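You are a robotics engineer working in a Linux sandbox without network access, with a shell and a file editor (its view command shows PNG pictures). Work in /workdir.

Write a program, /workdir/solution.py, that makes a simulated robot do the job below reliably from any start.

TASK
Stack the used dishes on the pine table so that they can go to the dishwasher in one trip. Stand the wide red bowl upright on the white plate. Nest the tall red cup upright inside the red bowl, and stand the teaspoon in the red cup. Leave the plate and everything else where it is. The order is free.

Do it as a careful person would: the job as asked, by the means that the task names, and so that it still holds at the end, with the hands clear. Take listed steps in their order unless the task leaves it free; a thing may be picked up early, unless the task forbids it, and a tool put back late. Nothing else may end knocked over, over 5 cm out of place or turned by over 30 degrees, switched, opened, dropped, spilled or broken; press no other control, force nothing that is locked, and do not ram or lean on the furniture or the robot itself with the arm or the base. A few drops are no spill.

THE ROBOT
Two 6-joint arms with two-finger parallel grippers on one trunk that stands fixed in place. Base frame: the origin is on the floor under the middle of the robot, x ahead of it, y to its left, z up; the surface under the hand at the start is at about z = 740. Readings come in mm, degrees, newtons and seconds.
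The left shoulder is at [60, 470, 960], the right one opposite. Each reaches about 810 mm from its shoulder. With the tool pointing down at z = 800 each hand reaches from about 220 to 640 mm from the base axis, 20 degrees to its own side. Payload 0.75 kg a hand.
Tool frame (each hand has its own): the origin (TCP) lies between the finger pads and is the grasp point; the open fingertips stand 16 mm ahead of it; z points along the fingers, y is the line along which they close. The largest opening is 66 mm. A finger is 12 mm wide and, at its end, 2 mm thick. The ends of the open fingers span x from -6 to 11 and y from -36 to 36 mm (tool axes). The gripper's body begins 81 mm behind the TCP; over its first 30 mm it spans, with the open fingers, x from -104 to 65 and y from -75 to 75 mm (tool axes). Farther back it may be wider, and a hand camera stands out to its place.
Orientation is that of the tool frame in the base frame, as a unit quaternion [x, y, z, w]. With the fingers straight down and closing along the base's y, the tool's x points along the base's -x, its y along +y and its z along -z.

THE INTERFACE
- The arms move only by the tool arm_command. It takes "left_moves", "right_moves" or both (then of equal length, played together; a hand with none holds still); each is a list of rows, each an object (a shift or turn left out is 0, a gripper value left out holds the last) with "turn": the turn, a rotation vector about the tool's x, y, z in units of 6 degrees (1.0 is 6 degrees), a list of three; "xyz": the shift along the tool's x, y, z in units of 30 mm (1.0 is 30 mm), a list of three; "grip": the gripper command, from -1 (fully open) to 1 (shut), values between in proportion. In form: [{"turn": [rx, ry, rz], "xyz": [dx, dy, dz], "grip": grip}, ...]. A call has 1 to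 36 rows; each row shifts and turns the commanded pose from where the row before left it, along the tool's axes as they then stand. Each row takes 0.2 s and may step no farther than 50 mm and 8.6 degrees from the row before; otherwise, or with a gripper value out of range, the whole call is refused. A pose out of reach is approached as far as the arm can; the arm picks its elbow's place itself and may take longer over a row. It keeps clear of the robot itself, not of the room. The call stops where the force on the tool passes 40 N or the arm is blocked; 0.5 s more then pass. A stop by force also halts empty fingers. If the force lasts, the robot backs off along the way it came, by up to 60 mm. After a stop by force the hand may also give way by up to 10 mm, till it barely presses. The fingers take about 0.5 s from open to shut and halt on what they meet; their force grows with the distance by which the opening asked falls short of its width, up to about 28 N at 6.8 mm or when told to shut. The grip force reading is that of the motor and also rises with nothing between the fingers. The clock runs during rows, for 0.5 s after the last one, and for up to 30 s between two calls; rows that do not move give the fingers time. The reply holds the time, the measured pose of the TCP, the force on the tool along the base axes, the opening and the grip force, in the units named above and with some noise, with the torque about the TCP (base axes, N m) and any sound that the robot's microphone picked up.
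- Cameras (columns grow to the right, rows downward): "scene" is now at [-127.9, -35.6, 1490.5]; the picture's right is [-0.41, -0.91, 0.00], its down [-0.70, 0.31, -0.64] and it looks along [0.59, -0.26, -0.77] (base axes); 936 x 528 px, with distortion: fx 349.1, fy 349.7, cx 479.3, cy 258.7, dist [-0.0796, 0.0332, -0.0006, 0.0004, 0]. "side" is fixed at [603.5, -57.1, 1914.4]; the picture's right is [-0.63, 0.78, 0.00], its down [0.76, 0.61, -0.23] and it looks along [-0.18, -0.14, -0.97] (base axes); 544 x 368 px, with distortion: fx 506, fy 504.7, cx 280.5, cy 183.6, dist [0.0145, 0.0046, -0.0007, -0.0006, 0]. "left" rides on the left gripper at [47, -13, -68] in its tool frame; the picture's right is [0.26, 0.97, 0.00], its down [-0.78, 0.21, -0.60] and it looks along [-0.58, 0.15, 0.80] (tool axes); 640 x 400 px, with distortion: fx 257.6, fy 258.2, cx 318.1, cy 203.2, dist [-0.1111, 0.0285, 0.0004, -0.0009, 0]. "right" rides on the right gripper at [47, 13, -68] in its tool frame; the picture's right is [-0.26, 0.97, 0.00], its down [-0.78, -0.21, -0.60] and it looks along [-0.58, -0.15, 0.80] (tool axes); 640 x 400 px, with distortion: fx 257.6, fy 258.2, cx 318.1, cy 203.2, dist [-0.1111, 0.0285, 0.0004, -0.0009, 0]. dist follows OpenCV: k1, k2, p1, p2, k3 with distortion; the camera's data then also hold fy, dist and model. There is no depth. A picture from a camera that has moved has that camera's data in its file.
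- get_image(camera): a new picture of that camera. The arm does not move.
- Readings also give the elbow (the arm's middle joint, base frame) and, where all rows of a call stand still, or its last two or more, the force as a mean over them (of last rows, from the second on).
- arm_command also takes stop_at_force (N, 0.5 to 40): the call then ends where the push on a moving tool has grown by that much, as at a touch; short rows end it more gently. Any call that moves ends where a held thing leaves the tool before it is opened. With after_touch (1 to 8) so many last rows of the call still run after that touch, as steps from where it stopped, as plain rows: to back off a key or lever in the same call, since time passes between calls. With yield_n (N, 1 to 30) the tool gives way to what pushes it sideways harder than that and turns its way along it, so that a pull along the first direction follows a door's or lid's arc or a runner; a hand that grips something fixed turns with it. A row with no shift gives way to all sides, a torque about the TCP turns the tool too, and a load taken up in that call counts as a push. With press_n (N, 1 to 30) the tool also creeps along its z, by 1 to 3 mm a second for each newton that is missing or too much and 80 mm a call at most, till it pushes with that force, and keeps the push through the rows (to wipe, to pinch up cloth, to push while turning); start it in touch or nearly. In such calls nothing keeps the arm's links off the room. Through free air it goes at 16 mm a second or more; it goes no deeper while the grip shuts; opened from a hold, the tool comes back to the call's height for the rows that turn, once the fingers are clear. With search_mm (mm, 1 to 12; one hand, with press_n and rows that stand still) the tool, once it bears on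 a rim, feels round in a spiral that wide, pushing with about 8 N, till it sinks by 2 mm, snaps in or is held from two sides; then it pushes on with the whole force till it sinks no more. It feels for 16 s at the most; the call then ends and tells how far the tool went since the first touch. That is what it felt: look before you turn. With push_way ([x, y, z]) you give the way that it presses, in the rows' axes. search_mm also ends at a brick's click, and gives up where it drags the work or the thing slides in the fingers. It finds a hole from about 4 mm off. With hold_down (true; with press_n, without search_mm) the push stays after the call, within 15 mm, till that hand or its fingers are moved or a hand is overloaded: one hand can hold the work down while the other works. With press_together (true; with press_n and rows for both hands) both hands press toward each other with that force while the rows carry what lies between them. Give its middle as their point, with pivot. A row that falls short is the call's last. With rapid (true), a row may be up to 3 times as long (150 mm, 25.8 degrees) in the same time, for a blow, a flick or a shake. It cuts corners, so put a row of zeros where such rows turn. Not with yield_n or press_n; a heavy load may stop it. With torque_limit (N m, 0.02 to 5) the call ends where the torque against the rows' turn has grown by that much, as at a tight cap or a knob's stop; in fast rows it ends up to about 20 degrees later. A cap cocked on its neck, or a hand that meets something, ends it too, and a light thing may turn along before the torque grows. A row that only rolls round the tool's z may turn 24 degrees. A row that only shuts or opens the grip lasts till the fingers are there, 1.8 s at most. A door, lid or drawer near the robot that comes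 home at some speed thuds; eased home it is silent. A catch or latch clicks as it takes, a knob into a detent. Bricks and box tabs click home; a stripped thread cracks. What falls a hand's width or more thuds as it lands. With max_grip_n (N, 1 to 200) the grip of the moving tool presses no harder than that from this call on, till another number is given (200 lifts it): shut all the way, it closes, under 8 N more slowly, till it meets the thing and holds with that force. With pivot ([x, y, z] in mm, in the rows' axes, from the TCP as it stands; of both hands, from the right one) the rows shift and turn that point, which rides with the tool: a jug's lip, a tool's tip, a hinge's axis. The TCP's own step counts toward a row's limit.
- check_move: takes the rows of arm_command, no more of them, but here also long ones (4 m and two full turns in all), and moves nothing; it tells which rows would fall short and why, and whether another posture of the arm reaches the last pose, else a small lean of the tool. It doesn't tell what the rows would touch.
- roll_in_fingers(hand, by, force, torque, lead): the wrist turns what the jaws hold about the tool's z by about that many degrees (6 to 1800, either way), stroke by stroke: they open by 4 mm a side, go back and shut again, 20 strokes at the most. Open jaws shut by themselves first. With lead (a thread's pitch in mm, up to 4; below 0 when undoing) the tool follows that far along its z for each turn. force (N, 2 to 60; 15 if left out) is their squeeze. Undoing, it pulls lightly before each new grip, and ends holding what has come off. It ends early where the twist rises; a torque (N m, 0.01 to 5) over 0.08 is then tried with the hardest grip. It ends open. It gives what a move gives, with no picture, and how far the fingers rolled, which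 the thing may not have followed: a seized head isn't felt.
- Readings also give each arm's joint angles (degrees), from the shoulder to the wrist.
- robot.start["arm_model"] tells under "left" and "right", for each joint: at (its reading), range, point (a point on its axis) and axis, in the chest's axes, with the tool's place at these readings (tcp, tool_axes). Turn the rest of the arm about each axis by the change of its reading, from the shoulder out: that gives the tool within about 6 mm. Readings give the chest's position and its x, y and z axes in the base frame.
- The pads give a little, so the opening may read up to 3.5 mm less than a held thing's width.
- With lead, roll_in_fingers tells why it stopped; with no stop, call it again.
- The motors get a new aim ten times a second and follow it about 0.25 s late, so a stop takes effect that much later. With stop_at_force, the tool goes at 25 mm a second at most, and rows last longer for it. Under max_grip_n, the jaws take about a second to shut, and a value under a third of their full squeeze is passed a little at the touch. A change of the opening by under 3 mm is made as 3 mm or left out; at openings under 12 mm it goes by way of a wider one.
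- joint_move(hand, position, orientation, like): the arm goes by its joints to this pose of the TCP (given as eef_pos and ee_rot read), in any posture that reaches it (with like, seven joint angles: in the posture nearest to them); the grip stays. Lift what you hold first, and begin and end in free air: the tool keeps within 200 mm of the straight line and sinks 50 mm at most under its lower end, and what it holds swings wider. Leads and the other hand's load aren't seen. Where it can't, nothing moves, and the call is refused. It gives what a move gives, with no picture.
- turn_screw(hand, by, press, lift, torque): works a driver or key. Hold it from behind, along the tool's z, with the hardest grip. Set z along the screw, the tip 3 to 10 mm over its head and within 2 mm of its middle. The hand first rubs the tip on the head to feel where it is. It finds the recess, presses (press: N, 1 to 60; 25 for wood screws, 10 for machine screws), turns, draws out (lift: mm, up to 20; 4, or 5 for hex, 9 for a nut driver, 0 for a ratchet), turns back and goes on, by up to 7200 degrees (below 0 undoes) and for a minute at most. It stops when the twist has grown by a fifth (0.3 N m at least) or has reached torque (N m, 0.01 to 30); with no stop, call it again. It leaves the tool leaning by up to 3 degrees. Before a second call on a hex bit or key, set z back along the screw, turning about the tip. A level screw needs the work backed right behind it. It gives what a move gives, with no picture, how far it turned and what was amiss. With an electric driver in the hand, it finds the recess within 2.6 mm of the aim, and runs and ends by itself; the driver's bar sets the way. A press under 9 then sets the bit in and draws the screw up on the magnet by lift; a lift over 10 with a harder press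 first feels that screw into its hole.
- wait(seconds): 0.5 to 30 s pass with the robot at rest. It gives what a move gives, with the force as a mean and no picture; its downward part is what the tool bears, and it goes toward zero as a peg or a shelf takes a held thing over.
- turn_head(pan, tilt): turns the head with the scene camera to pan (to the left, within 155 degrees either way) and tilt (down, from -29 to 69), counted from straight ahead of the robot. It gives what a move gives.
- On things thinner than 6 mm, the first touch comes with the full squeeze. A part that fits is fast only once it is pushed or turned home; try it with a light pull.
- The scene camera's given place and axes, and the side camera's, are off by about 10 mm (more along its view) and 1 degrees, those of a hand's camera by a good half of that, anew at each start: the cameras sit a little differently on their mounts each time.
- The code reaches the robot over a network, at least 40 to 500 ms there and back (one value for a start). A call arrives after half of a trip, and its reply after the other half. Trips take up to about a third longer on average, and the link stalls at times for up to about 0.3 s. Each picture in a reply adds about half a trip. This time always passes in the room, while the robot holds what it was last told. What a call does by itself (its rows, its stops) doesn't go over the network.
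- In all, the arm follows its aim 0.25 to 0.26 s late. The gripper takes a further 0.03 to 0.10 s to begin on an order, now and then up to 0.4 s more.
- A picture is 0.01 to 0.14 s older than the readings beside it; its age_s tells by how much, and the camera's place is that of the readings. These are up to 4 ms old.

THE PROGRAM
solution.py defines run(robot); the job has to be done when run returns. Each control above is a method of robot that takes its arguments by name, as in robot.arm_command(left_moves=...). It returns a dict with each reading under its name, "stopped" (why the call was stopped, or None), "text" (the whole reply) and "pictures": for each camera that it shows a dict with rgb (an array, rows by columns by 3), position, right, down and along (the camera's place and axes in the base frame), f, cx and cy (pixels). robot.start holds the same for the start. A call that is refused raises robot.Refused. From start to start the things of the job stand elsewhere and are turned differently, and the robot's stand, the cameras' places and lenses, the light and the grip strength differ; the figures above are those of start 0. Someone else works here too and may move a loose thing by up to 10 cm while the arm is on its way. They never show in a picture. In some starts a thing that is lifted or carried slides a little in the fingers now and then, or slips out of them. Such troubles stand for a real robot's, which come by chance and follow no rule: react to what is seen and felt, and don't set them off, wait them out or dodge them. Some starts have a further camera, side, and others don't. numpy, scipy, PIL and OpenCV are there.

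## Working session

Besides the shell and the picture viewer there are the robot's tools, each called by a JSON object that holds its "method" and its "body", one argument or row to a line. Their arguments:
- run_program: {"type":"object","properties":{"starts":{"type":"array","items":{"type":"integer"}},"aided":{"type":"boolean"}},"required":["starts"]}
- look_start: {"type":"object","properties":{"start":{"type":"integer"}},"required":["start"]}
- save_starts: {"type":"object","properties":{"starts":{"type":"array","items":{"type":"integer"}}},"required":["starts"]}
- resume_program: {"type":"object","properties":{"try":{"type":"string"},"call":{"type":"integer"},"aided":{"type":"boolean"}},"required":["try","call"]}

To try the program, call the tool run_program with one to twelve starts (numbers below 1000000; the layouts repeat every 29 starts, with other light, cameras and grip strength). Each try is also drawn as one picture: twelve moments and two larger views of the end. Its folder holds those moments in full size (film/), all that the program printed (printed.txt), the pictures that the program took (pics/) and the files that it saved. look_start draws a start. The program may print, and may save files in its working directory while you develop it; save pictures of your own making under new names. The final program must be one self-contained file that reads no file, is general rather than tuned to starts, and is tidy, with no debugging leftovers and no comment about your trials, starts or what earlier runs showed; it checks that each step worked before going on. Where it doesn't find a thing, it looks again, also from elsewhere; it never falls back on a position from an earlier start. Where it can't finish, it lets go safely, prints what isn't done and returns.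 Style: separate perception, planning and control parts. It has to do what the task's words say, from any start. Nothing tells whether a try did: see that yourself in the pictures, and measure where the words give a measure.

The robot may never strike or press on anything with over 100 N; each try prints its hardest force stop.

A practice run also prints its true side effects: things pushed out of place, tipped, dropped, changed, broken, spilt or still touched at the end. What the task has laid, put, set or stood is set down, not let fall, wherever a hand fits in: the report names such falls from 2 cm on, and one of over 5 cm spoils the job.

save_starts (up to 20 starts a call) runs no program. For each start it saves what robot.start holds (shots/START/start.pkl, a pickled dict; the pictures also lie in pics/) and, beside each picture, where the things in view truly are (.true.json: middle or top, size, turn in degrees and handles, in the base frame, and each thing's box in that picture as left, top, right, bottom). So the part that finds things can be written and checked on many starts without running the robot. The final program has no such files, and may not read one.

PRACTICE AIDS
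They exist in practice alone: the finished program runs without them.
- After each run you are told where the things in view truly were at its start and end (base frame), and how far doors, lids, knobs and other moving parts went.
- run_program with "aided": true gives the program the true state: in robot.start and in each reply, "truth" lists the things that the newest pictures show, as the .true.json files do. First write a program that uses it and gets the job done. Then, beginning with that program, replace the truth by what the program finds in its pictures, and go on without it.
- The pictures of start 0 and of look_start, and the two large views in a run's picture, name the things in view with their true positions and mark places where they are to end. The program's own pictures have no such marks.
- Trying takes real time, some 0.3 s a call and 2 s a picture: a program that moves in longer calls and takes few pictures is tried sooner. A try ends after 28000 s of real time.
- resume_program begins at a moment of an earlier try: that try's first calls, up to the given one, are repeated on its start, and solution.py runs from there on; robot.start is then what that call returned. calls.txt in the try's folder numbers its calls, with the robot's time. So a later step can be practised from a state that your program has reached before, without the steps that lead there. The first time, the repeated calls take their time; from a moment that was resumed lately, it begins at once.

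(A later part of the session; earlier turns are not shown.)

View /workdir/v/a.png

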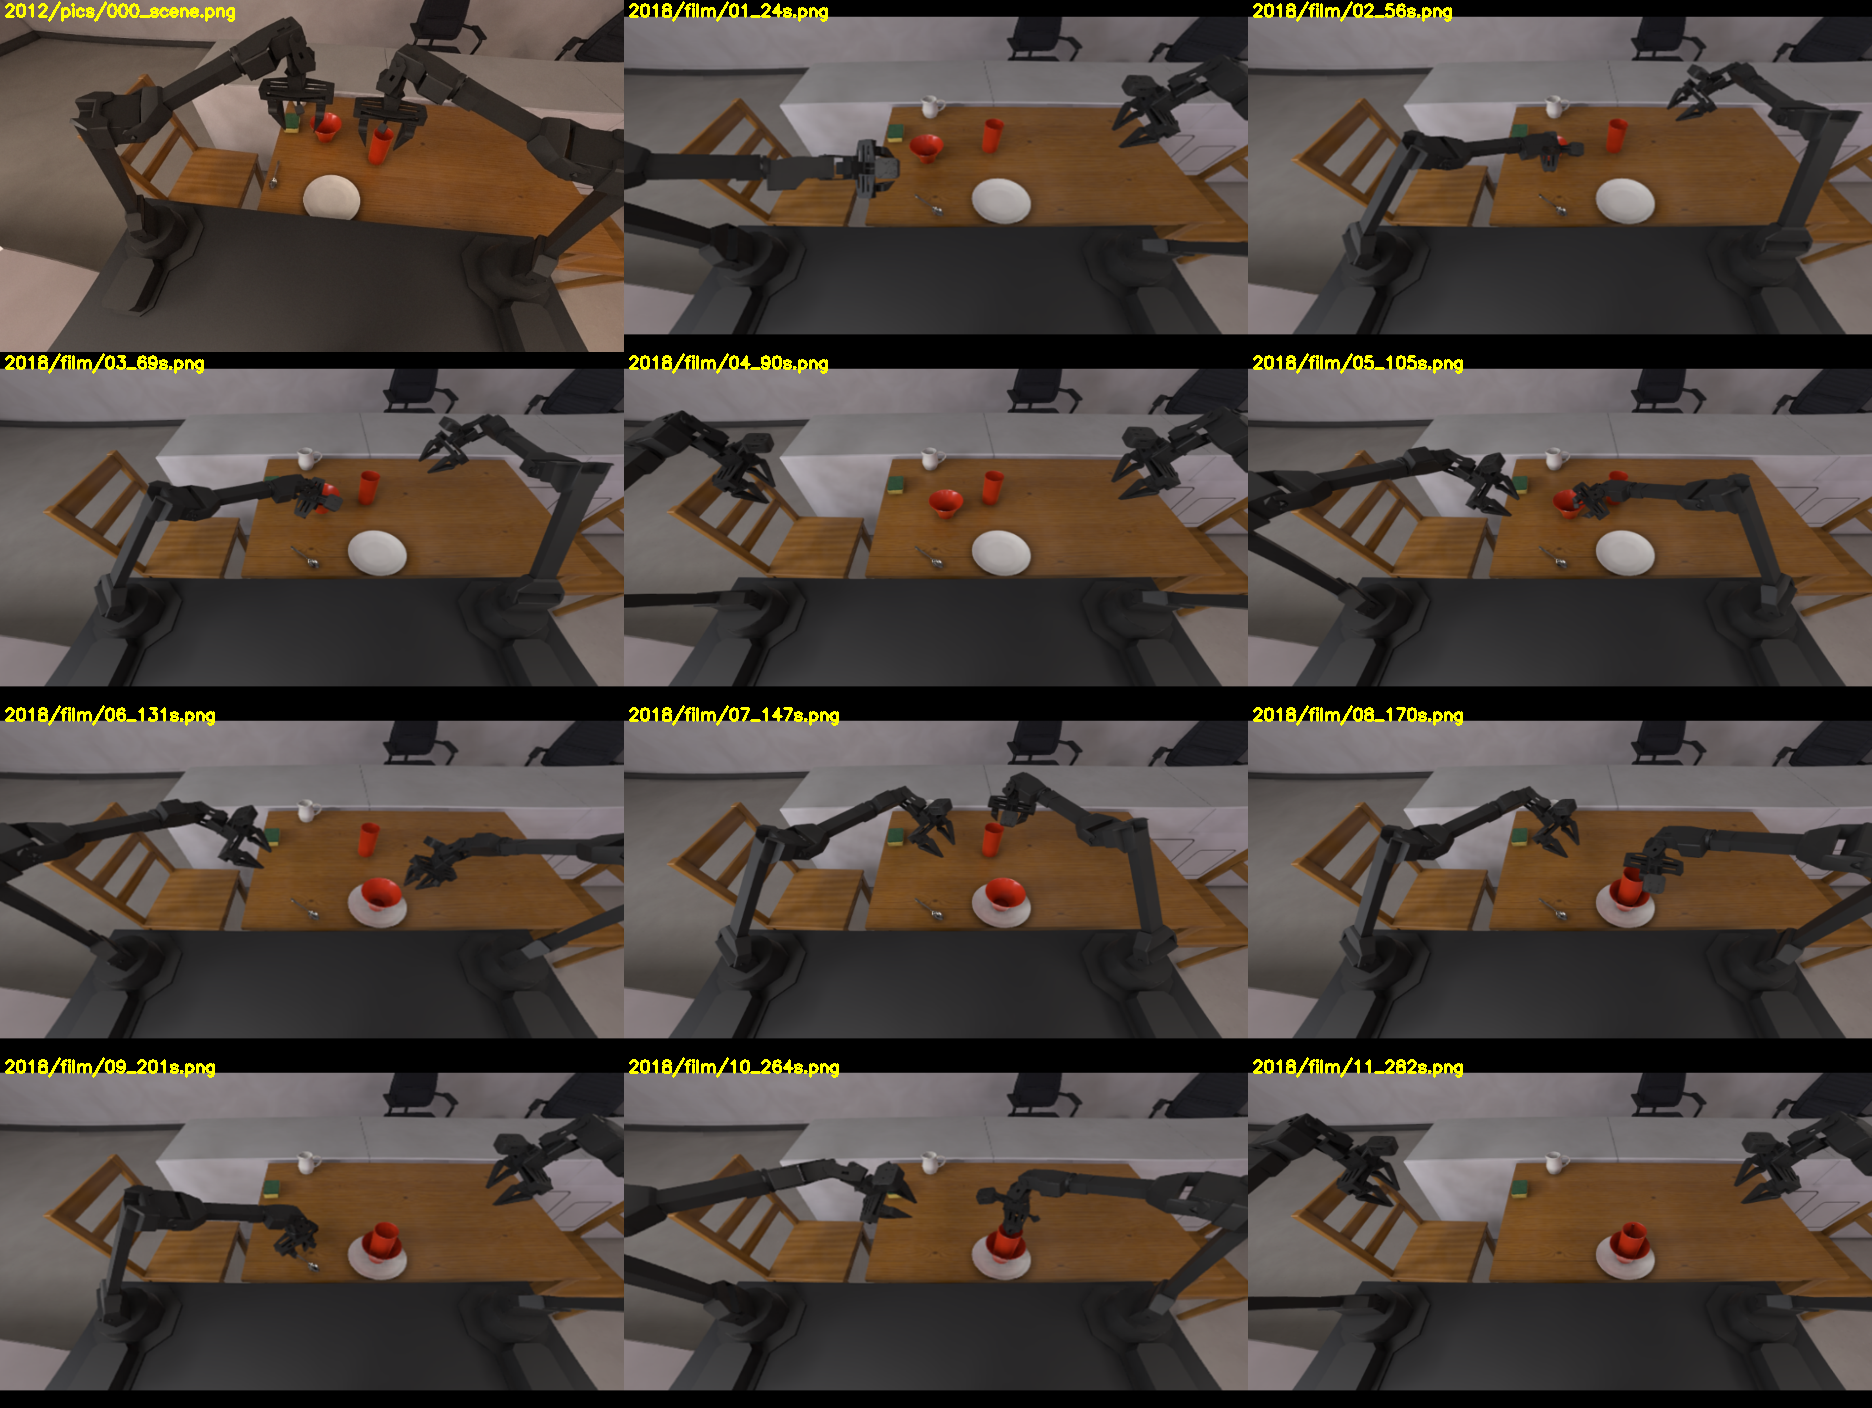

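{"method": "save_starts", "body": {
  "starts": [2012,2018]
}}

```text
shots/2012: start.pkl, pics/000_scene.true.json, pics/000_right.true.json, pics/000_left.true.json, pics/000_side.true.json
shots/2018: start.pkl, pics/000_scene.true.json, pics/000_right.true.json, pics/000_left.true.json, pics/000_side.true.json
```

```bash
cd /workdir; cat src/p4_control.py
```

```text
# ======================================================================================
# Control
# ======================================================================================

FAST, STEADY, SLOW, CREEP = 36.0, 20.0, 10.0, 4.0  # mm a row
TOUCH = 3.0  # N
STIFFNESS = 1.0  # N for each mm that the command lies beyond the hand
SAG = np.array([0, -0.7, 0, 0, 0, 0])  # degrees by which the joints are aimed off, to bear the arm's weight
THINNEST, THICKEST = 0.6, 12.0  # what the opening reads on a rim or a handle
EDGEWISE = 2.8  # it reads more on the edges of the spoon, and less on its faces
HEAD_TILT = 52.0


class Arm:
    """One arm. Poses are where the hand truly is, by the rig's estimate."""

    def __init__(self, body, side):
        self.body, self.side = body, side
        self.kinematics = body.rig.kinematics[side]
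        self.command = self.joints  # the joint angles that the motors aim at
        self.trim = SAG  # added to a command, against sag and friction
        self.drifted = False

    def reading(self, name):
        return self.body.readings[f"{self.side}_{name}"]

    @property
    def joints(self):
        return np.array(self.reading("joint angles"))[Kinematics.JOINTS]

    @property
    def pose(self):
        return self.body.rig.hand_pose(self.side, self.joints)

    @property
    def aim(self):
        """The pose that the hand has last been sent to."""
        return self.body.rig.hand_pose(self.side, self.command - self.trim)

    @property
    def opening(self):
        return self.reading("grip_width")

    def send(self, rows, **options):
        self.body.readings = self.body.robot.arm_command(**{f"{self.side}_moves": rows}, **options)
        if self.body.readings["stopped"] or "out of reach" in self.body.readings["text"]:
            self.abort(self.body.readings["stopped"] or "out of reach")

    def abort(self, reason):
        """A move has ended early: go on from where the arm is."""
        self.command, self.trim, self.drifted = self.joints, np.zeros(6), True
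        raise Trouble(f"the {self.side} arm stopped: {reason}")

    def follow(self, waypoints, pace):
        """Move through joint angles, at pace mm a row."""
        if waypoints is None:
            raise Trouble(f"the {self.side} arm has no free way")
        corners = np.r_[[self.command], np.atleast_2d(waypoints) + self.trim]
        if not np.isfinite(corners).all():
            raise Trouble(f"out of the {self.side} arm's reach")
        dense = resample(corners, np.arange(len(corners)), np.linspace(0, len(corners) - 1, 12 * len(corners) - 11))
        shifts, turns = self._steps(dense)
        effort = np.maximum(np.linalg.norm(shifts, axis=1), 5 * np.linalg.norm(turns, axis=1)) / pace
        effort = np.r_[0, np.cumsum(effort + 1e-6)]
        path = resample(dense, effort, np.linspace(0, effort[-1], int(effort[-1]) + 2))
        rows = [{"xyz": (d / 30).tolist(), "turn": (r / 6).tolist()} for d, r in zip(*self._steps(path))]
        for first in range(0, len(rows), 36):
            self.send(rows[first:first + 36])
        self.command = path[-1]
        miss = inverse(self.aim) @ self.pose
        if np.linalg.norm(miss[:3, 3]) > 50 or np.linalg.norm(rotvec_of(miss)) > 10:
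            self.abort("far from its aim")

    def _steps(self, path):
        poses = self.kinematics.forward(path)
        steps = inverse(poses[:-1]) @ poses[1:]
        return steps[:, :3, 3], rotvec_of(steps)

    def line(self, pose, pace):
        """Move the hand in a straight line."""
        self.follow(self.body.rig.joints_for(self.side, blend(self.aim, pose, np.linspace(0.125, 1, 8))), pace)

    def move_on(self, wanted, onward):
        """Go on to other joint angles, making up for the lag behind those that were wanted."""
        self.trim = np.clip(self.trim + 0.8 * (wanted - self.joints), -3, 3)
        self.follow(onward, SLOW)

    def settle(self, pose, tolerance=2.0, tries=4):
        """In free air, trim the command until the readings show the hand at the pose."""
        wanted = self.body.rig.joints_for(self.side, pose)
        for _ in range(tries):
            miss = inverse(pose) @ self.pose
            if np.linalg.norm(miss[:3, 3]) < tolerance and np.linalg.norm(rotvec_of(miss)) < tolerance:
                return
            self.move_on(wanted, wanted)

    def reach(self, pose, pace=SLOW, **limits):
        self.line(pose, pace)
        self.settle(pose, **limits)

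    def close_in(self, standoff, pose, **limits):
        """Keep closely to a straight line. The lag depends on the direction, so it is measured on the way."""
        stops = blend(standoff, pose, [0.2, 0.4, 0.55, 0.75, 1])
        self.line(standoff, SLOW)
        self.line(stops[0], SLOW)
        joints = self.body.rig.joints_for(self.side, stops)
        for wanted, onward in zip(joints, joints[1:]):
            self.move_on(wanted, onward)
        self.settle(pose, **limits)

    def rise_to(self, pose):
        """Leave a thing. The arm trails most on its way up, so it is first seen to rise."""
        self.reach(shift(12 * Z) @ self.pose, tolerance=7)
        self.reach(pose, tolerance=10)

    def back_off(self):
        """Open the hand and draw it back along its fingers."""
        self.grip(max(HANDOVER_OPENING, self.opening))
        self.reach(self.pose @ shift(-12 * Z), tolerance=7)
        self.line(self.aim @ shift((12 - APPROACH) * Z), STEADY)

    def touch_down(self):
        """Sink, by some 25 mm at most, until the hand or its load bears lightly on something. Returns how far."""
        before, aim = self.pose, self.aim
        down = self.kinematics.forward(self.command)[:3, :3].T @ -Z
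        self.send([{}] * 8, press_n=TOUCH, push_way=down.tolist())
        sunk = before[2, 3] - self.pose[2, 3]
        lowered = self.body.rig.joints_for(self.side, shift(-(sunk + TOUCH / STIFFNESS) * Z) @ aim)
        if np.isfinite(lowered).all():
            self.command = lowered + self.trim
        self.drifted = True
        return sunk

    def renew_command(self):
        """A press moves the motors' aim by an untold amount; in free air, give them a known one."""
        if self.drifted:
            pose = self.kinematics.forward(self.command)
            self.body.readings = self.body.robot.joint_move(
                hand=self.side, position=pose[:3, 3].tolist(),
                orientation=Rotation.from_matrix(pose[:3, :3]).as_quat().tolist())
            self.drifted = False

    def ease_off(self):
        """Take the push off fingertips that rest on the table, so that they can slide."""
        self.line(shift(5 * Z) @ self.aim, CREEP)

    def grip(self, opening):
        """Move the fingers; if they catch on what the tips rest on, the stop frees them for a second go."""
        rows = [{"grip": 1 - 2 * opening / FULL_OPENING}]
        try:
            self.send(rows)
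        except Trouble:
            self.send(rows)

    def pinches(self):
        """Whether the shut fingers have something between them; in doubt they are shut once more."""
        if not THINNEST < self.opening < THICKEST:
            self.grip(0)
        return self.opening > THINNEST


class Body:
    """The robot with its newest readings, its cameras and the rig that calibrates them."""

    def __init__(self, robot):
        self.robot, self.readings = robot, robot.start
        chest = np.array(robot.start["chest position"])
        self.rig = Rig({side: Kinematics(robot.start["arm_model"][side], chest) for side in SIDES})
        self.arms = {side: Arm(self, side) for side in SIDES}

    def look(self, camera):
        picture = self.robot.get_image(camera=camera)["pictures"][camera]
        view = View(camera, picture, self.arms[camera].joints if camera in SIDES else None)
        return self.place(view)

    def place(self, view):
        self.rig.place(view)
        balls, fingers = [], []
        for side, arm in self.arms.items():
            balls.append(self.rig.kinematics[side].links(arm.joints))
            if side != view.camera:
                balls.append(as_balls(carry(arm.pose, HAND_BALLS[:, :3]), HAND_BALLS[:, 3]))
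            points = finger_points(arm.opening)
            for finger in (points[points[:, 1] * sign >= 0] for sign in (-1, 1)):
                if (carry(inverse(view.pose) @ arm.pose, finger)[:, 2] > 0).all() or side == view.camera:
                    fingers.append(carry(arm.pose, finger))
        view.mark_robot(np.concatenate(balls), fingers)
        return view

    def turn_head(self, pan, tilt):
        self.readings = self.robot.turn_head(pan=pan, tilt=tilt)
```

```bash
cd /workdir; cat src/p5_job.py
```

```text
# ======================================================================================
# The job
# ======================================================================================

ROUNDS = 20  # the most steps that are tried, repeats included
STEPS = {BOWL: "standing the bowl on the plate", CUP: "nesting the cup upright in the bowl"}
LAST_GAP = 11.0  # at this height over its seat a dish is centred for the last time


class Job:
    def __init__(self, robot):
        self.body = Body(robot)
        self.rig, self.arms = self.body.rig, self.body.arms
        self.planner = Planner(self.rig)
        self.scene = Scene()
        self.load = None
        self.table_votes, self.table = 0, None
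        self.doubted = []  # poses at which the spoon seemed to lie but was not felt
        self.head = None  # where the scene camera is, once the cameras are calibrated
        self.setbacks = 0  # rounds that have failed in a row
        self.spoon_let_go = self.was_unstacked = False

    def work(self):
        """Look, do the next step that is not done, and so on until all are done."""
        for _ in range(ROUNDS):
            self.planner.variety = min(3.0 * max(self.setbacks - 1, 0), 9)
            try:
                self.withdraw()
                step = self.next_step()
                if step is None:
                    print("Done: the bowl is on the plate, the cup in the bowl and the spoon in the cup.")
                    return
                step()
                self.setbacks = 0
            except Exception as trouble:  # whatever it was, the next round begins by emptying the hands safely
                print(f"Trying again: {trouble}")
                self.setbacks += 1
        self.give_up()

    def next_step(self):
        """Look at the table and tell what is to be done next, if anything."""
        if self.head is None:
            self.calibrate()
        views = self.survey()
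        spoon_on_plate = self.scene.spoon_near(self.scene.seat(BOWL), BOWL.rim + 15)
        if not self.scene.seated(BOWL):
            return self.move_spoon if spoon_on_plate else partial(self.move_dish, BOWL)
        if not self.scene.seated(CUP):
            return partial(self.move_dish, CUP)
        if self.setbacks >= 3 and not self.was_unstacked and (spoon_on_plate or self.scene.spoon is None):
            return self.unstack
        return self.move_spoon if self.locate_spoon(views) else None

    def give_up(self):
        """Empty the hands, take a last look and tell what is not done."""
        for attempt in range(4):
            try:
                if attempt and self.load:
                    self.let_go()
                self.withdraw()
                self.see_dishes(self.look(), (PLATE, BOWL, CUP), insist=False)
                break
            except Exception as trouble:
                print(f"Could not withdraw: {trouble}")
        last = "making sure that the spoon stands in the cup" if self.spoon_let_go else "standing the spoon in the cup"
        print("Not done: " + "; ".join([STEPS[shape] for shape in self.scene.unseated()] + [last]) + ".")

    def let_go(self):
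        """Lower what is held straight down until it rests on something, and open the hand."""
        arm, sunk = self.arms[self.load.side], []
        for _ in range(20):
            sunk.append(arm.touch_down())
            if len(sunk) > 2 and sum(sunk[-3:]) < 8:  # the joints' friction alone may stall it once or twice
                break
        arm.grip(OPENING[CUP])
        self.load = None

    # ---- Holding ---------------------------------------------------------------------

    def take_hold(self, load):
        """Shut the fingers; unless they plainly meet a rim or the spoon, open them again on the spot."""
        arm = self.arms[load.side]
        opening, self.load = arm.opening, load
        arm.grip(0)
        if not (arm.pinches() and arm.opening < THICKEST):
            arm.grip(opening)
            self.load = None
            raise Trouble(f"the {load.side} hand has no good grip")

    def holds(self):
        """Whether the load is in the hand. A thin thing may sink into the pads, so in doubt the cameras decide."""
        shape, arm = self.load.shape, self.arms[self.load.side]
        if arm.pinches():
            return True
        if shape is None:
            return find_held_spoon(self.look(), arm.pose, self.load.grip)[1] > 2 * SPOON_SEEN
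        return shape in self.see_dishes(self.look()) and shape.distance(carry(self.load.grip, PINCH[None]))[0] < 6

    def check_hold(self):
        if not self.holds():
            raise Trouble(f"the {self.load.side} hand has lost its load")

    # ---- Moving about ----------------------------------------------------------------

    def travel(self, side, joints, pace=FAST, load=None):
        arm, other = self.arms[side], self.arms[other_side(side)]
        start = arm.command - arm.trim
        if not np.allclose(joints, start, atol=1):
            path = self.planner.travel(side, start, joints, self.scene, arm.opening, other.joints, load)
            arm.trim = SAG
            arm.follow(path, pace)
        if load is None:
            arm.renew_command()

    def withdraw(self):
        """Set down whatever is held and bring both arms home with open hands, the lower one first."""
        self.part_hands()
        if self.load and (self.load.shape is None or self.holds()):  # the spoon may be there unseen
            self.put_aside(self.arms[self.load.side].pose)
        self.load = None
        for side in sorted(SIDES, key=lambda side: self.arms[side].pose[2, 3]):
            self.travel(side, self.planner.home(side))
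            if self.arms[side].opening < FULL_OPENING - 3:
                self.arms[side].grip(FULL_OPENING)

    def part_hands(self):
        """If the hands are close together, draw back each one that holds nothing."""
        for side, arm in self.arms.items():
            if self.planner.apart(side, arm.joints, self.arms[other_side(side)].joints) < 25:
                if not (self.load and self.load.side == side):
                    arm.back_off()

    def watch(self, plan, target, start):
        """Bring the free hand to where it sees the place of the work."""
        side = other_side(plan.side)
        joints, sweep = self.arms[side].joints, np.r_[[self.arms[plan.side].joints], plan.sweep[::3], plan.sweep[-1:]]
        self.travel(side, self.planner.lookout(side, joints, target, sweep, self.scene, self.head, [target, start]))

    # ---- Looking ---------------------------------------------------------------------

    def look(self, cameras=("scene", *SIDES)):
        return [self.body.look(camera) for camera in cameras]

    def see_dishes(self, views, needed=(), insist=True):
        """Bring the dishes in the scene up to date; the needed ones should be in sight."""
        held = None
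        if self.load and self.load.shape:
            tool = self.arms[self.load.side].pose
            held = Dish(self.load.shape, tool @ inverse(self.load.grip), (6, 6, 5))
        found = find_dishes(self.rig, views, self.scene.dishes, held, needed)
        self.scene.dishes.update(found)
        if held and held.shape in found:
            self.load.grip = inverse(found[held.shape].pose) @ self.arms[self.load.side].pose
        for shape in needed:
            if insist and shape not in found:
                raise Trouble(f"the {shape.name} is not in sight")
        return found

    def see_stack(self, views):
        """Make sure that the dishes still stand in one another. Returns the cup."""
        cup = self.see_dishes(views, [CUP])[CUP]
        if self.scene.unseated():
            raise Trouble("the stack has been disturbed")
        return cup

    def see_spoon(self, views):
        pose, score = find_spoon(views, self.table, self.scene.dishes[PLATE], self.doubted)
        self.scene.spoon = pose if score > 1.2 * SPOON_SEEN * np.sqrt(len(views)) else None

    def calibrate(self):
        """Learn where the hands and cameras truly are, from several views of the dishes."""
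        for pan in (0, 25, -25):
            self.body.turn_head(pan, HEAD_TILT)
            overview = self.body.look("scene")
            if len(self.see_dishes([overview])) == 3:
                break
        if len(self.scene.dishes) < 2:
            raise Trouble("the dishes are not in sight")
        middle = np.mean([dish.foot for dish in self.scene.dishes.values()], 0) + 40 * Z
        views = [overview]
        for side, arm in self.arms.items():
            used, other = [], self.arms[other_side(side)]
            for _ in range(3):
                if used:
                    self.travel(side, self.planner.new_viewpoint(side, middle, used, self.scene, other.joints))
                used.append(arm.joints)
                views.append(self.body.look(side))
                displacement, contrast = find_mount(views[-1], arm.kinematics.forward(arm.joints), arm.opening)
                if contrast > 0.35:
                    self.rig.learn_mount(side, displacement)
                dishes = list(self.scene.dishes.values())
                turns = [np.zeros(3), self.rig.aim(views[-1], dishes)]
                fitted, _ = self.rig.fit([overview, views[-1]], dishes, True, turns)
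                self.scene.dishes = {dish.shape: dish for dish in fitted}
            self.travel(side, self.planner.home(side))
        for view in views:
            self.rig.place(view)
        self.table_votes = witnesses(views[1:], FLOOR_PLAN, self.scene.dishes.values())
        self.head = overview.eye

    def other_views(self):
        """Fresh views from other places, one after the other; both hands stay at home between them."""
        middle = np.array([450, 0, TABLE_Z + 40])
        used = {side: [self.planner.home(side)] for side in SIDES}
        for side, across in zip(SIDES * 3, (150, -150, -50, 50, 300, -300)):
            used[side].append(self.planner.new_viewpoint(side, middle + across * Y, used[side], self.scene,
                                                         self.arms[other_side(side)].joints))
            self.travel(side, used[side][-1])
            view = self.body.look(side)
            self.travel(side, self.planner.home(side))
            yield view

    def survey(self):
        """Find the dishes, the table, the spoon if it shows, and the other things. Returns the views."""
        views = self.look()
        elsewhere = self.other_views()
        while len(self.see_dishes(views, (PLATE, BOWL, CUP), insist=False)) < 3:
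            views.append(next(elsewhere, None))
            if views[-1] is None:
                raise Trouble("not all dishes are in sight")
        dishes = self.scene.dishes.values()
        self.table_votes = self.table_votes + witnesses(views, FLOOR_PLAN, dishes)
        self.table = find_table(*self.table_votes)
        self.scene.clutter = find_clutter(views, self.table, dishes)
        self.scene.spots = FLOOR_PLAN[::4, ::4][(self.table[::4, ::4] > 90) & (FLOOR_PLAN[::4, ::4, 0] < 650)]
        self.see_spoon(views)
        return views

    def locate_spoon(self, views):
        """Find the spoon. Returns true if it lies on the table, false if it stands in the cup."""
        if (self.spoon_let_go or self.scene.spoon is None) and self.spoon_stands():
            return False
        self.spoon_let_go = False
        elsewhere = self.other_views()
        while self.scene.spoon is None:
            views.append(next(elsewhere, None))
            if views[-1] is None:
                raise Trouble("the spoon is not in sight")
            self.see_spoon(views)
        return True

    def spoon_stands(self):
        """Look into the cup from above."""
        for side, joints in self.planner.views_into(self.scene.dishes[CUP], self.scene):
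            self.travel(side, joints)
            views = self.look(("scene", side))
            cup = self.see_stack(views)
            self.travel(side, self.planner.home(side))
            cover = floor_cover(views[1], cup)
            if cover is not None and cover > 0.1:
                return True
        return False

    # ---- Dishes ----------------------------------------------------------------------

    def move_dish(self, shape):
        if shape is BOWL and self.scene.rests_in(CUP, BOWL):
            return self.move_aside(CUP)
        dish, seat = self.scene.dishes[shape], self.scene.seat(shape)
        plan = self.planner.dish_transfer(dish, seat, self.scene)
        if plan is None:
            return self.move_aside(shape)
        if plan.slack < 8 + 6 * self.setbacks:  # it may go better in two legs
            relay = self.planner.dish_relay(dish, self.scene)
            if relay is not None and relay.slack > plan.slack + 4:
                return self.move_aside(shape, relay)
        self.watch(plan, seat + 0.6 * shape.height * Z, dish.foot + 40 * Z)
        self.take_dish(shape, plan)
        self.seat_dish(shape, plan.goal @ plan.grip)

    def move_aside(self, shape, plan=None):
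        """Stand a dish on the table, where it can well be taken again."""
        dish = self.scene.dishes[shape]
        plan = plan or self.planner.dish_relay(dish, self.scene)
        if plan is None:
            raise Trouble(f"no hand can take the {shape.name}")
        self.watch(plan, plan.goal[:3, 3] + 0.6 * shape.height * Z, dish.foot + 40 * Z)
        self.take_dish(shape, plan)
        self.stand_dish(plan.goal[:3, 3], plan.goal @ plan.grip)

    def unstack(self):
        """Clear the plate, since the bowl may cover the spoon."""
        for shape in (CUP, BOWL):
            self.move_aside(shape)
            self.withdraw()
            self.survey()
        self.was_unstacked, self.doubted = True, []

    def take_dish(self, shape, plan):
        arm = self.arms[plan.side]

        def checked(tolerance):
            """The pose that the dish will take in the fingers, after another look."""
            before = self.scene.dishes[shape].pose
            dish = self.see_dishes(self.look(("scene", plan.side)), [shape])[shape]
            if dish.moved_from(before) > tolerance:
                raise Trouble(f"the {shape.name} has moved")
            return dish.pose @ plan.tipping

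        standoff = self.scene.dishes[shape].pose @ plan.tipping @ plan.standoff
        self.travel(plan.side, self.rig.joints_for(plan.side, standoff))
        pose = checked(20)
        arm.grip(OPENING[shape])
        arm.reach(pose @ plan.standoff, tolerance=4)
        arm.reach(pose @ plan.grip, tolerance=3.5)
        pose = checked(10)
        arm.settle(pose @ plan.grip, tolerance=3)
        self.take_hold(Load(plan.side, shape, inverse(pose) @ arm.pose))
        arm.reach(shift(20 * Z) @ arm.pose, tolerance=6)

    def carry_dish(self, pose):
        arm, other = self.arms[self.load.side], self.arms[other_side(self.load.side)]
        start = arm.pose @ inverse(self.load.grip)
        arm.follow(self.planner.carry_route(self.load, start, pose, self.scene, other.joints), STEADY)

    def seat_dish(self, shape, aim):
        """Carry the held dish over its support, looking again at every stop, and set it down."""
        support, arm = SUPPORT[shape], self.arms[self.load.side]
        for stop in range(10):
            self.check_hold()
            dish = self.see_dishes(self.look(), [shape, support])[shape]
            if support in SUPPORT and not self.scene.seated(support):
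                raise Trouble(f"the {support.name} has left its place")
            seat = self.scene.seat(shape)
            aside, height = np.hypot(*(dish.foot - seat)[:2]), (dish.foot - seat)[2]
            far = aside > 18 or dish.tilt > 15
            goal = self.planner.dish_landing(self.load, seat, self.scene, aim, HOVER[shape] if far else 0)
            aim = goal @ self.load.grip
            if far:
                self.carry_dish(shift(HOVER[shape] * Z) @ goal)
            elif height > LAST_GAP + 6 or max(aside, dish.tilt) > 1.5 + 0.1 * PLAY[shape] + 0.3 * max(stop - 4, 0):
                if height > 3 * LAST_GAP:
                    arm.reach(shift(height * Z) @ aim, tolerance=4)
                arm.reach(shift(max(height / 4, LAST_GAP) * Z) @ aim, tolerance=1.5)
            elif support is PLATE:
                return self.set_dish_down(goal)
            else:  # a press on the bowl's sloping wall would tip it
                arm.reach(shift(min(2 + 2 * aside - height, 0) * Z) @ arm.pose, CREEP, tries=2)
                return self.release_dish()
        raise Trouble(f"the {shape.name} does not come to rest over the {support.name}")

    def set_dish_down(self, goal):
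        """Lower the held dish by feel onto something flat."""
        shape, arm = self.load.shape, self.arms[self.load.side]
        for slack in (4, 6, 9):
            arm.touch_down()
            self.check_hold()
            dish = self.see_dishes(self.look(), [shape])[shape]
            if dish.foot[2] - goal[2, 3] < slack:
                return self.release_dish()
        raise Trouble(f"the {shape.name} does not go down")

    def release_dish(self):
        shape, grip, arm = self.load.shape, self.load.grip, self.arms[self.load.side]
        arm.grip(OPENING[shape])
        self.load = None
        arm.rise_to(arm.pose @ inverse(grip) @ shift(APPROACH * rim_way(shape, grip)) @ grip)

    def put_aside(self, aim):
        """Set the held thing down on a free part of the table, with the tool near its aim."""
        side, shape = self.load.side, self.load.shape
        self.travel(other_side(side), self.planner.home(other_side(side)))
        if shape:
            return self.stand_dish(self.planner.free_spots(shape, self.scene.without(shape), 60), aim)
        goal = self.planner.table_landing(self.load, self.scene, aim)
        if goal is None:
            return self.let_go()
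        self.lay_spoon(goal)

    def stand_dish(self, spots, aim):
        """Stand the held dish on the table, at the spot that keeps the tool nearest to its aim."""
        shape, arm = self.load.shape, self.arms[self.load.side]
        for height in (30, 10):
            self.check_hold()
            self.see_dishes(self.look(), [shape], insist=False)
            goal = self.planner.dish_landing(self.load, spots, self.scene, aim, height)
            aim = goal @ self.load.grip
            if height > 10:
                self.carry_dish(shift(height * Z) @ goal)
            arm.reach(shift(height * Z) @ aim, tolerance=3)
        self.set_dish_down(goal)

    # ---- The spoon -------------------------------------------------------------------

    def move_spoon(self):
        """Stand the spoon in the cup; if it lies badly for that, or the stack is not ready, lay it elsewhere."""
        insertions = {side: self.planner.insertions(side, self.scene) for side in SIDES}
        direct = None if self.scene.unseated() else self.planner.spoon_pickup(self.scene, insertions)
        plan = direct or self.planner.spoon_relocation(self.scene, insertions)
        self.doubted.append(self.scene.spoon)
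        if plan is None:
            raise Trouble("no hand can take the spoon")
        self.take_spoon(plan)
        rolled = self.arms[plan.side].opening < EDGEWISE
        if rolled:
            self.load.grip = self.seen_grip(self.look())
        if direct is None:
            return self.put_aside(plan.goal @ plan.grip) if rolled else self.lay_spoon(plan.goal)
        onward = self.hand_over(insertions[other_side(plan.side)])
        self.watch(onward, self.scene.dishes[CUP].foot + CUP.height * Z, self.scene.dishes[CUP].foot + 240 * Z)
        self.stand_spoon(onward.goal)

    def take_spoon(self, plan):
        arm, plate = self.arms[plan.side], self.scene.dishes[PLATE]
        self.travel(plan.side, self.rig.joints_for(plan.side, self.scene.spoon @ plan.standoff))
        pose, score = confirm_spoon(self.look([plan.side]), self.scene.spoon, plate, 21)
        if score < SPOON_SEEN:
            raise Trouble("the spoon does not lie as it seemed to")
        if self.planner.table_merit(plan.side, (pose @ plan.grip)[None], self.scene) < -4:
            raise Trouble("the spoon has moved")
        arm.grip(40)
        arm.reach(shift(14 * Z) @ pose @ plan.grip, tolerance=3)
        pose, closer_score = confirm_spoon(self.look([plan.side]), pose, plate, 3)
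        if closer_score < 0.6 * score:
            raise Trouble("the spoon has moved")
        arm.grip(SPOON_OPENING)
        arm.reach(shift(8 * Z) @ pose @ plan.grip, tolerance=3)
        arm.touch_down()
        arm.ease_off()
        deeper = max((pose @ plan.grip - arm.pose)[2, 3], 0)  # under a propped spoon the tips find the table lower down
        self.take_hold(Load(plan.side, None, shift(-deeper * Z) @ plan.grip))
        self.doubted.clear()
        arm.line(spoon_lift(pose, self.scene.dishes[BOWL]) @ arm.pose, SLOW)
        self.check_hold()

    def carry_spoon(self, pose):
        side = self.load.side
        self.travel(side, self.rig.joints_for(side, pose @ self.load.grip), STEADY, self.load)

    def lay_spoon(self, goal):
        arm, grip = self.arms[self.load.side], self.load.grip
        self.carry_spoon(shift(45 * Z) @ goal)
        arm.reach(shift(12 * Z) @ goal @ grip, tolerance=4)
        arm.touch_down()
        arm.ease_off()
        arm.grip(SPOON_OPENING)
        self.load = None
        arm.rise_to(shift(50 * Z) @ arm.pose)

    def seen_grip(self, views):
        arm = self.arms[self.load.side]
        return find_pinch(views, arm.pose, self.load.grip, arm.opening > EDGEWISE)

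    def hand_over(self, insertions):
        """Pass the spoon to the other hand, which takes it by the handle. Returns that hand's plan."""
        giver, taker = self.arms[self.load.side], self.arms[other_side(self.load.side)]
        pose, plan = self.planner.handover(self.load, giver.pose @ inverse(self.load.grip), insertions, self.scene)
        if plan is None:
            raise Trouble("the spoon cannot be handed over")
        self.carry_spoon(pose)
        self.check_hold()
        taker.grip(HANDOVER_OPENING)
        self.travel(taker.side, self.rig.joints_for(taker.side, giver.pose @ inverse(self.load.grip) @ plan.standoff))
        self.check_hold()
        before, self.load.grip = self.load.grip, self.seen_grip(self.look())
        if angle_between(before[:3, 1], self.load.grip[:3, 1]) > 50 or hands_gap(self.load.grip, plan.grip) < 6:
            raise Trouble("the spoon has shifted in the fingers")
        pose = giver.pose @ inverse(self.load.grip)
        taker.close_in(pose @ plan.standoff, pose @ plan.grip, tolerance=2.5)
        taker.grip(0)
        if not (taker.pinches() and taker.opening < 2 * EDGEWISE):  # while both hold it, it may sit askew
            raise Trouble(f"the {taker.side} hand has missed the handle")
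        self.load = Load(taker.side, None, inverse(pose) @ taker.pose)
        giver.back_off()
        self.check_hold()
        self.load.grip = self.seen_grip(self.look())
        return plan

    def spoon_landing(self):
        """Look at the cup and at how the spoon hangs. Returns its grip and where to let it go."""
        side, arm = self.load.side, self.arms[self.load.side]
        views = self.look()
        self.see_stack(views)
        for grip in (self.seen_grip([view for view in views if view.camera != side]), self.load.grip):
            goal = self.planner.cup_landing(replace(self.load, grip=grip), self.scene, arm.pose)
            if goal is not None:
                return grip, goal
        raise Trouble(f"the {side} hand cannot bring the spoon into the cup")

    def stand_spoon(self, goal):
        """Carry the held spoon over the cup, centre its tip, and lower it in."""
        arm = self.arms[self.load.side]
        self.carry_spoon(over_cup(self.scene.dishes[CUP], goal))
        for _ in range(5):
            self.check_hold()
            grip, goal = self.spoon_landing()
            hover = over_cup(self.scene.dishes[CUP], goal) @ grip
            miss = np.linalg.norm(np.subtract(*carry(np.array([hover, arm.pose]) @ inverse(grip), SPOON_TIP[None])))
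            if miss > 40:
                self.carry_spoon(hover @ inverse(self.load.grip))
                continue
            arm.reach(hover, tolerance=3)
            if miss < 14:
                break
        else:
            raise Trouble("the spoon does not come to rest over the cup")
        self.check_hold()
        self.spoon_let_go = True
        arm.reach(shift(20 * Z) @ goal @ grip, tolerance=2.5)
        arm.reach(goal @ grip, CREEP, tries=2)
        arm.grip(SPOON_RELEASE)
        self.load = None
        arm.rise_to(shift(60 * Z) @ arm.pose)


def run(robot):
    Job(robot).work()
```

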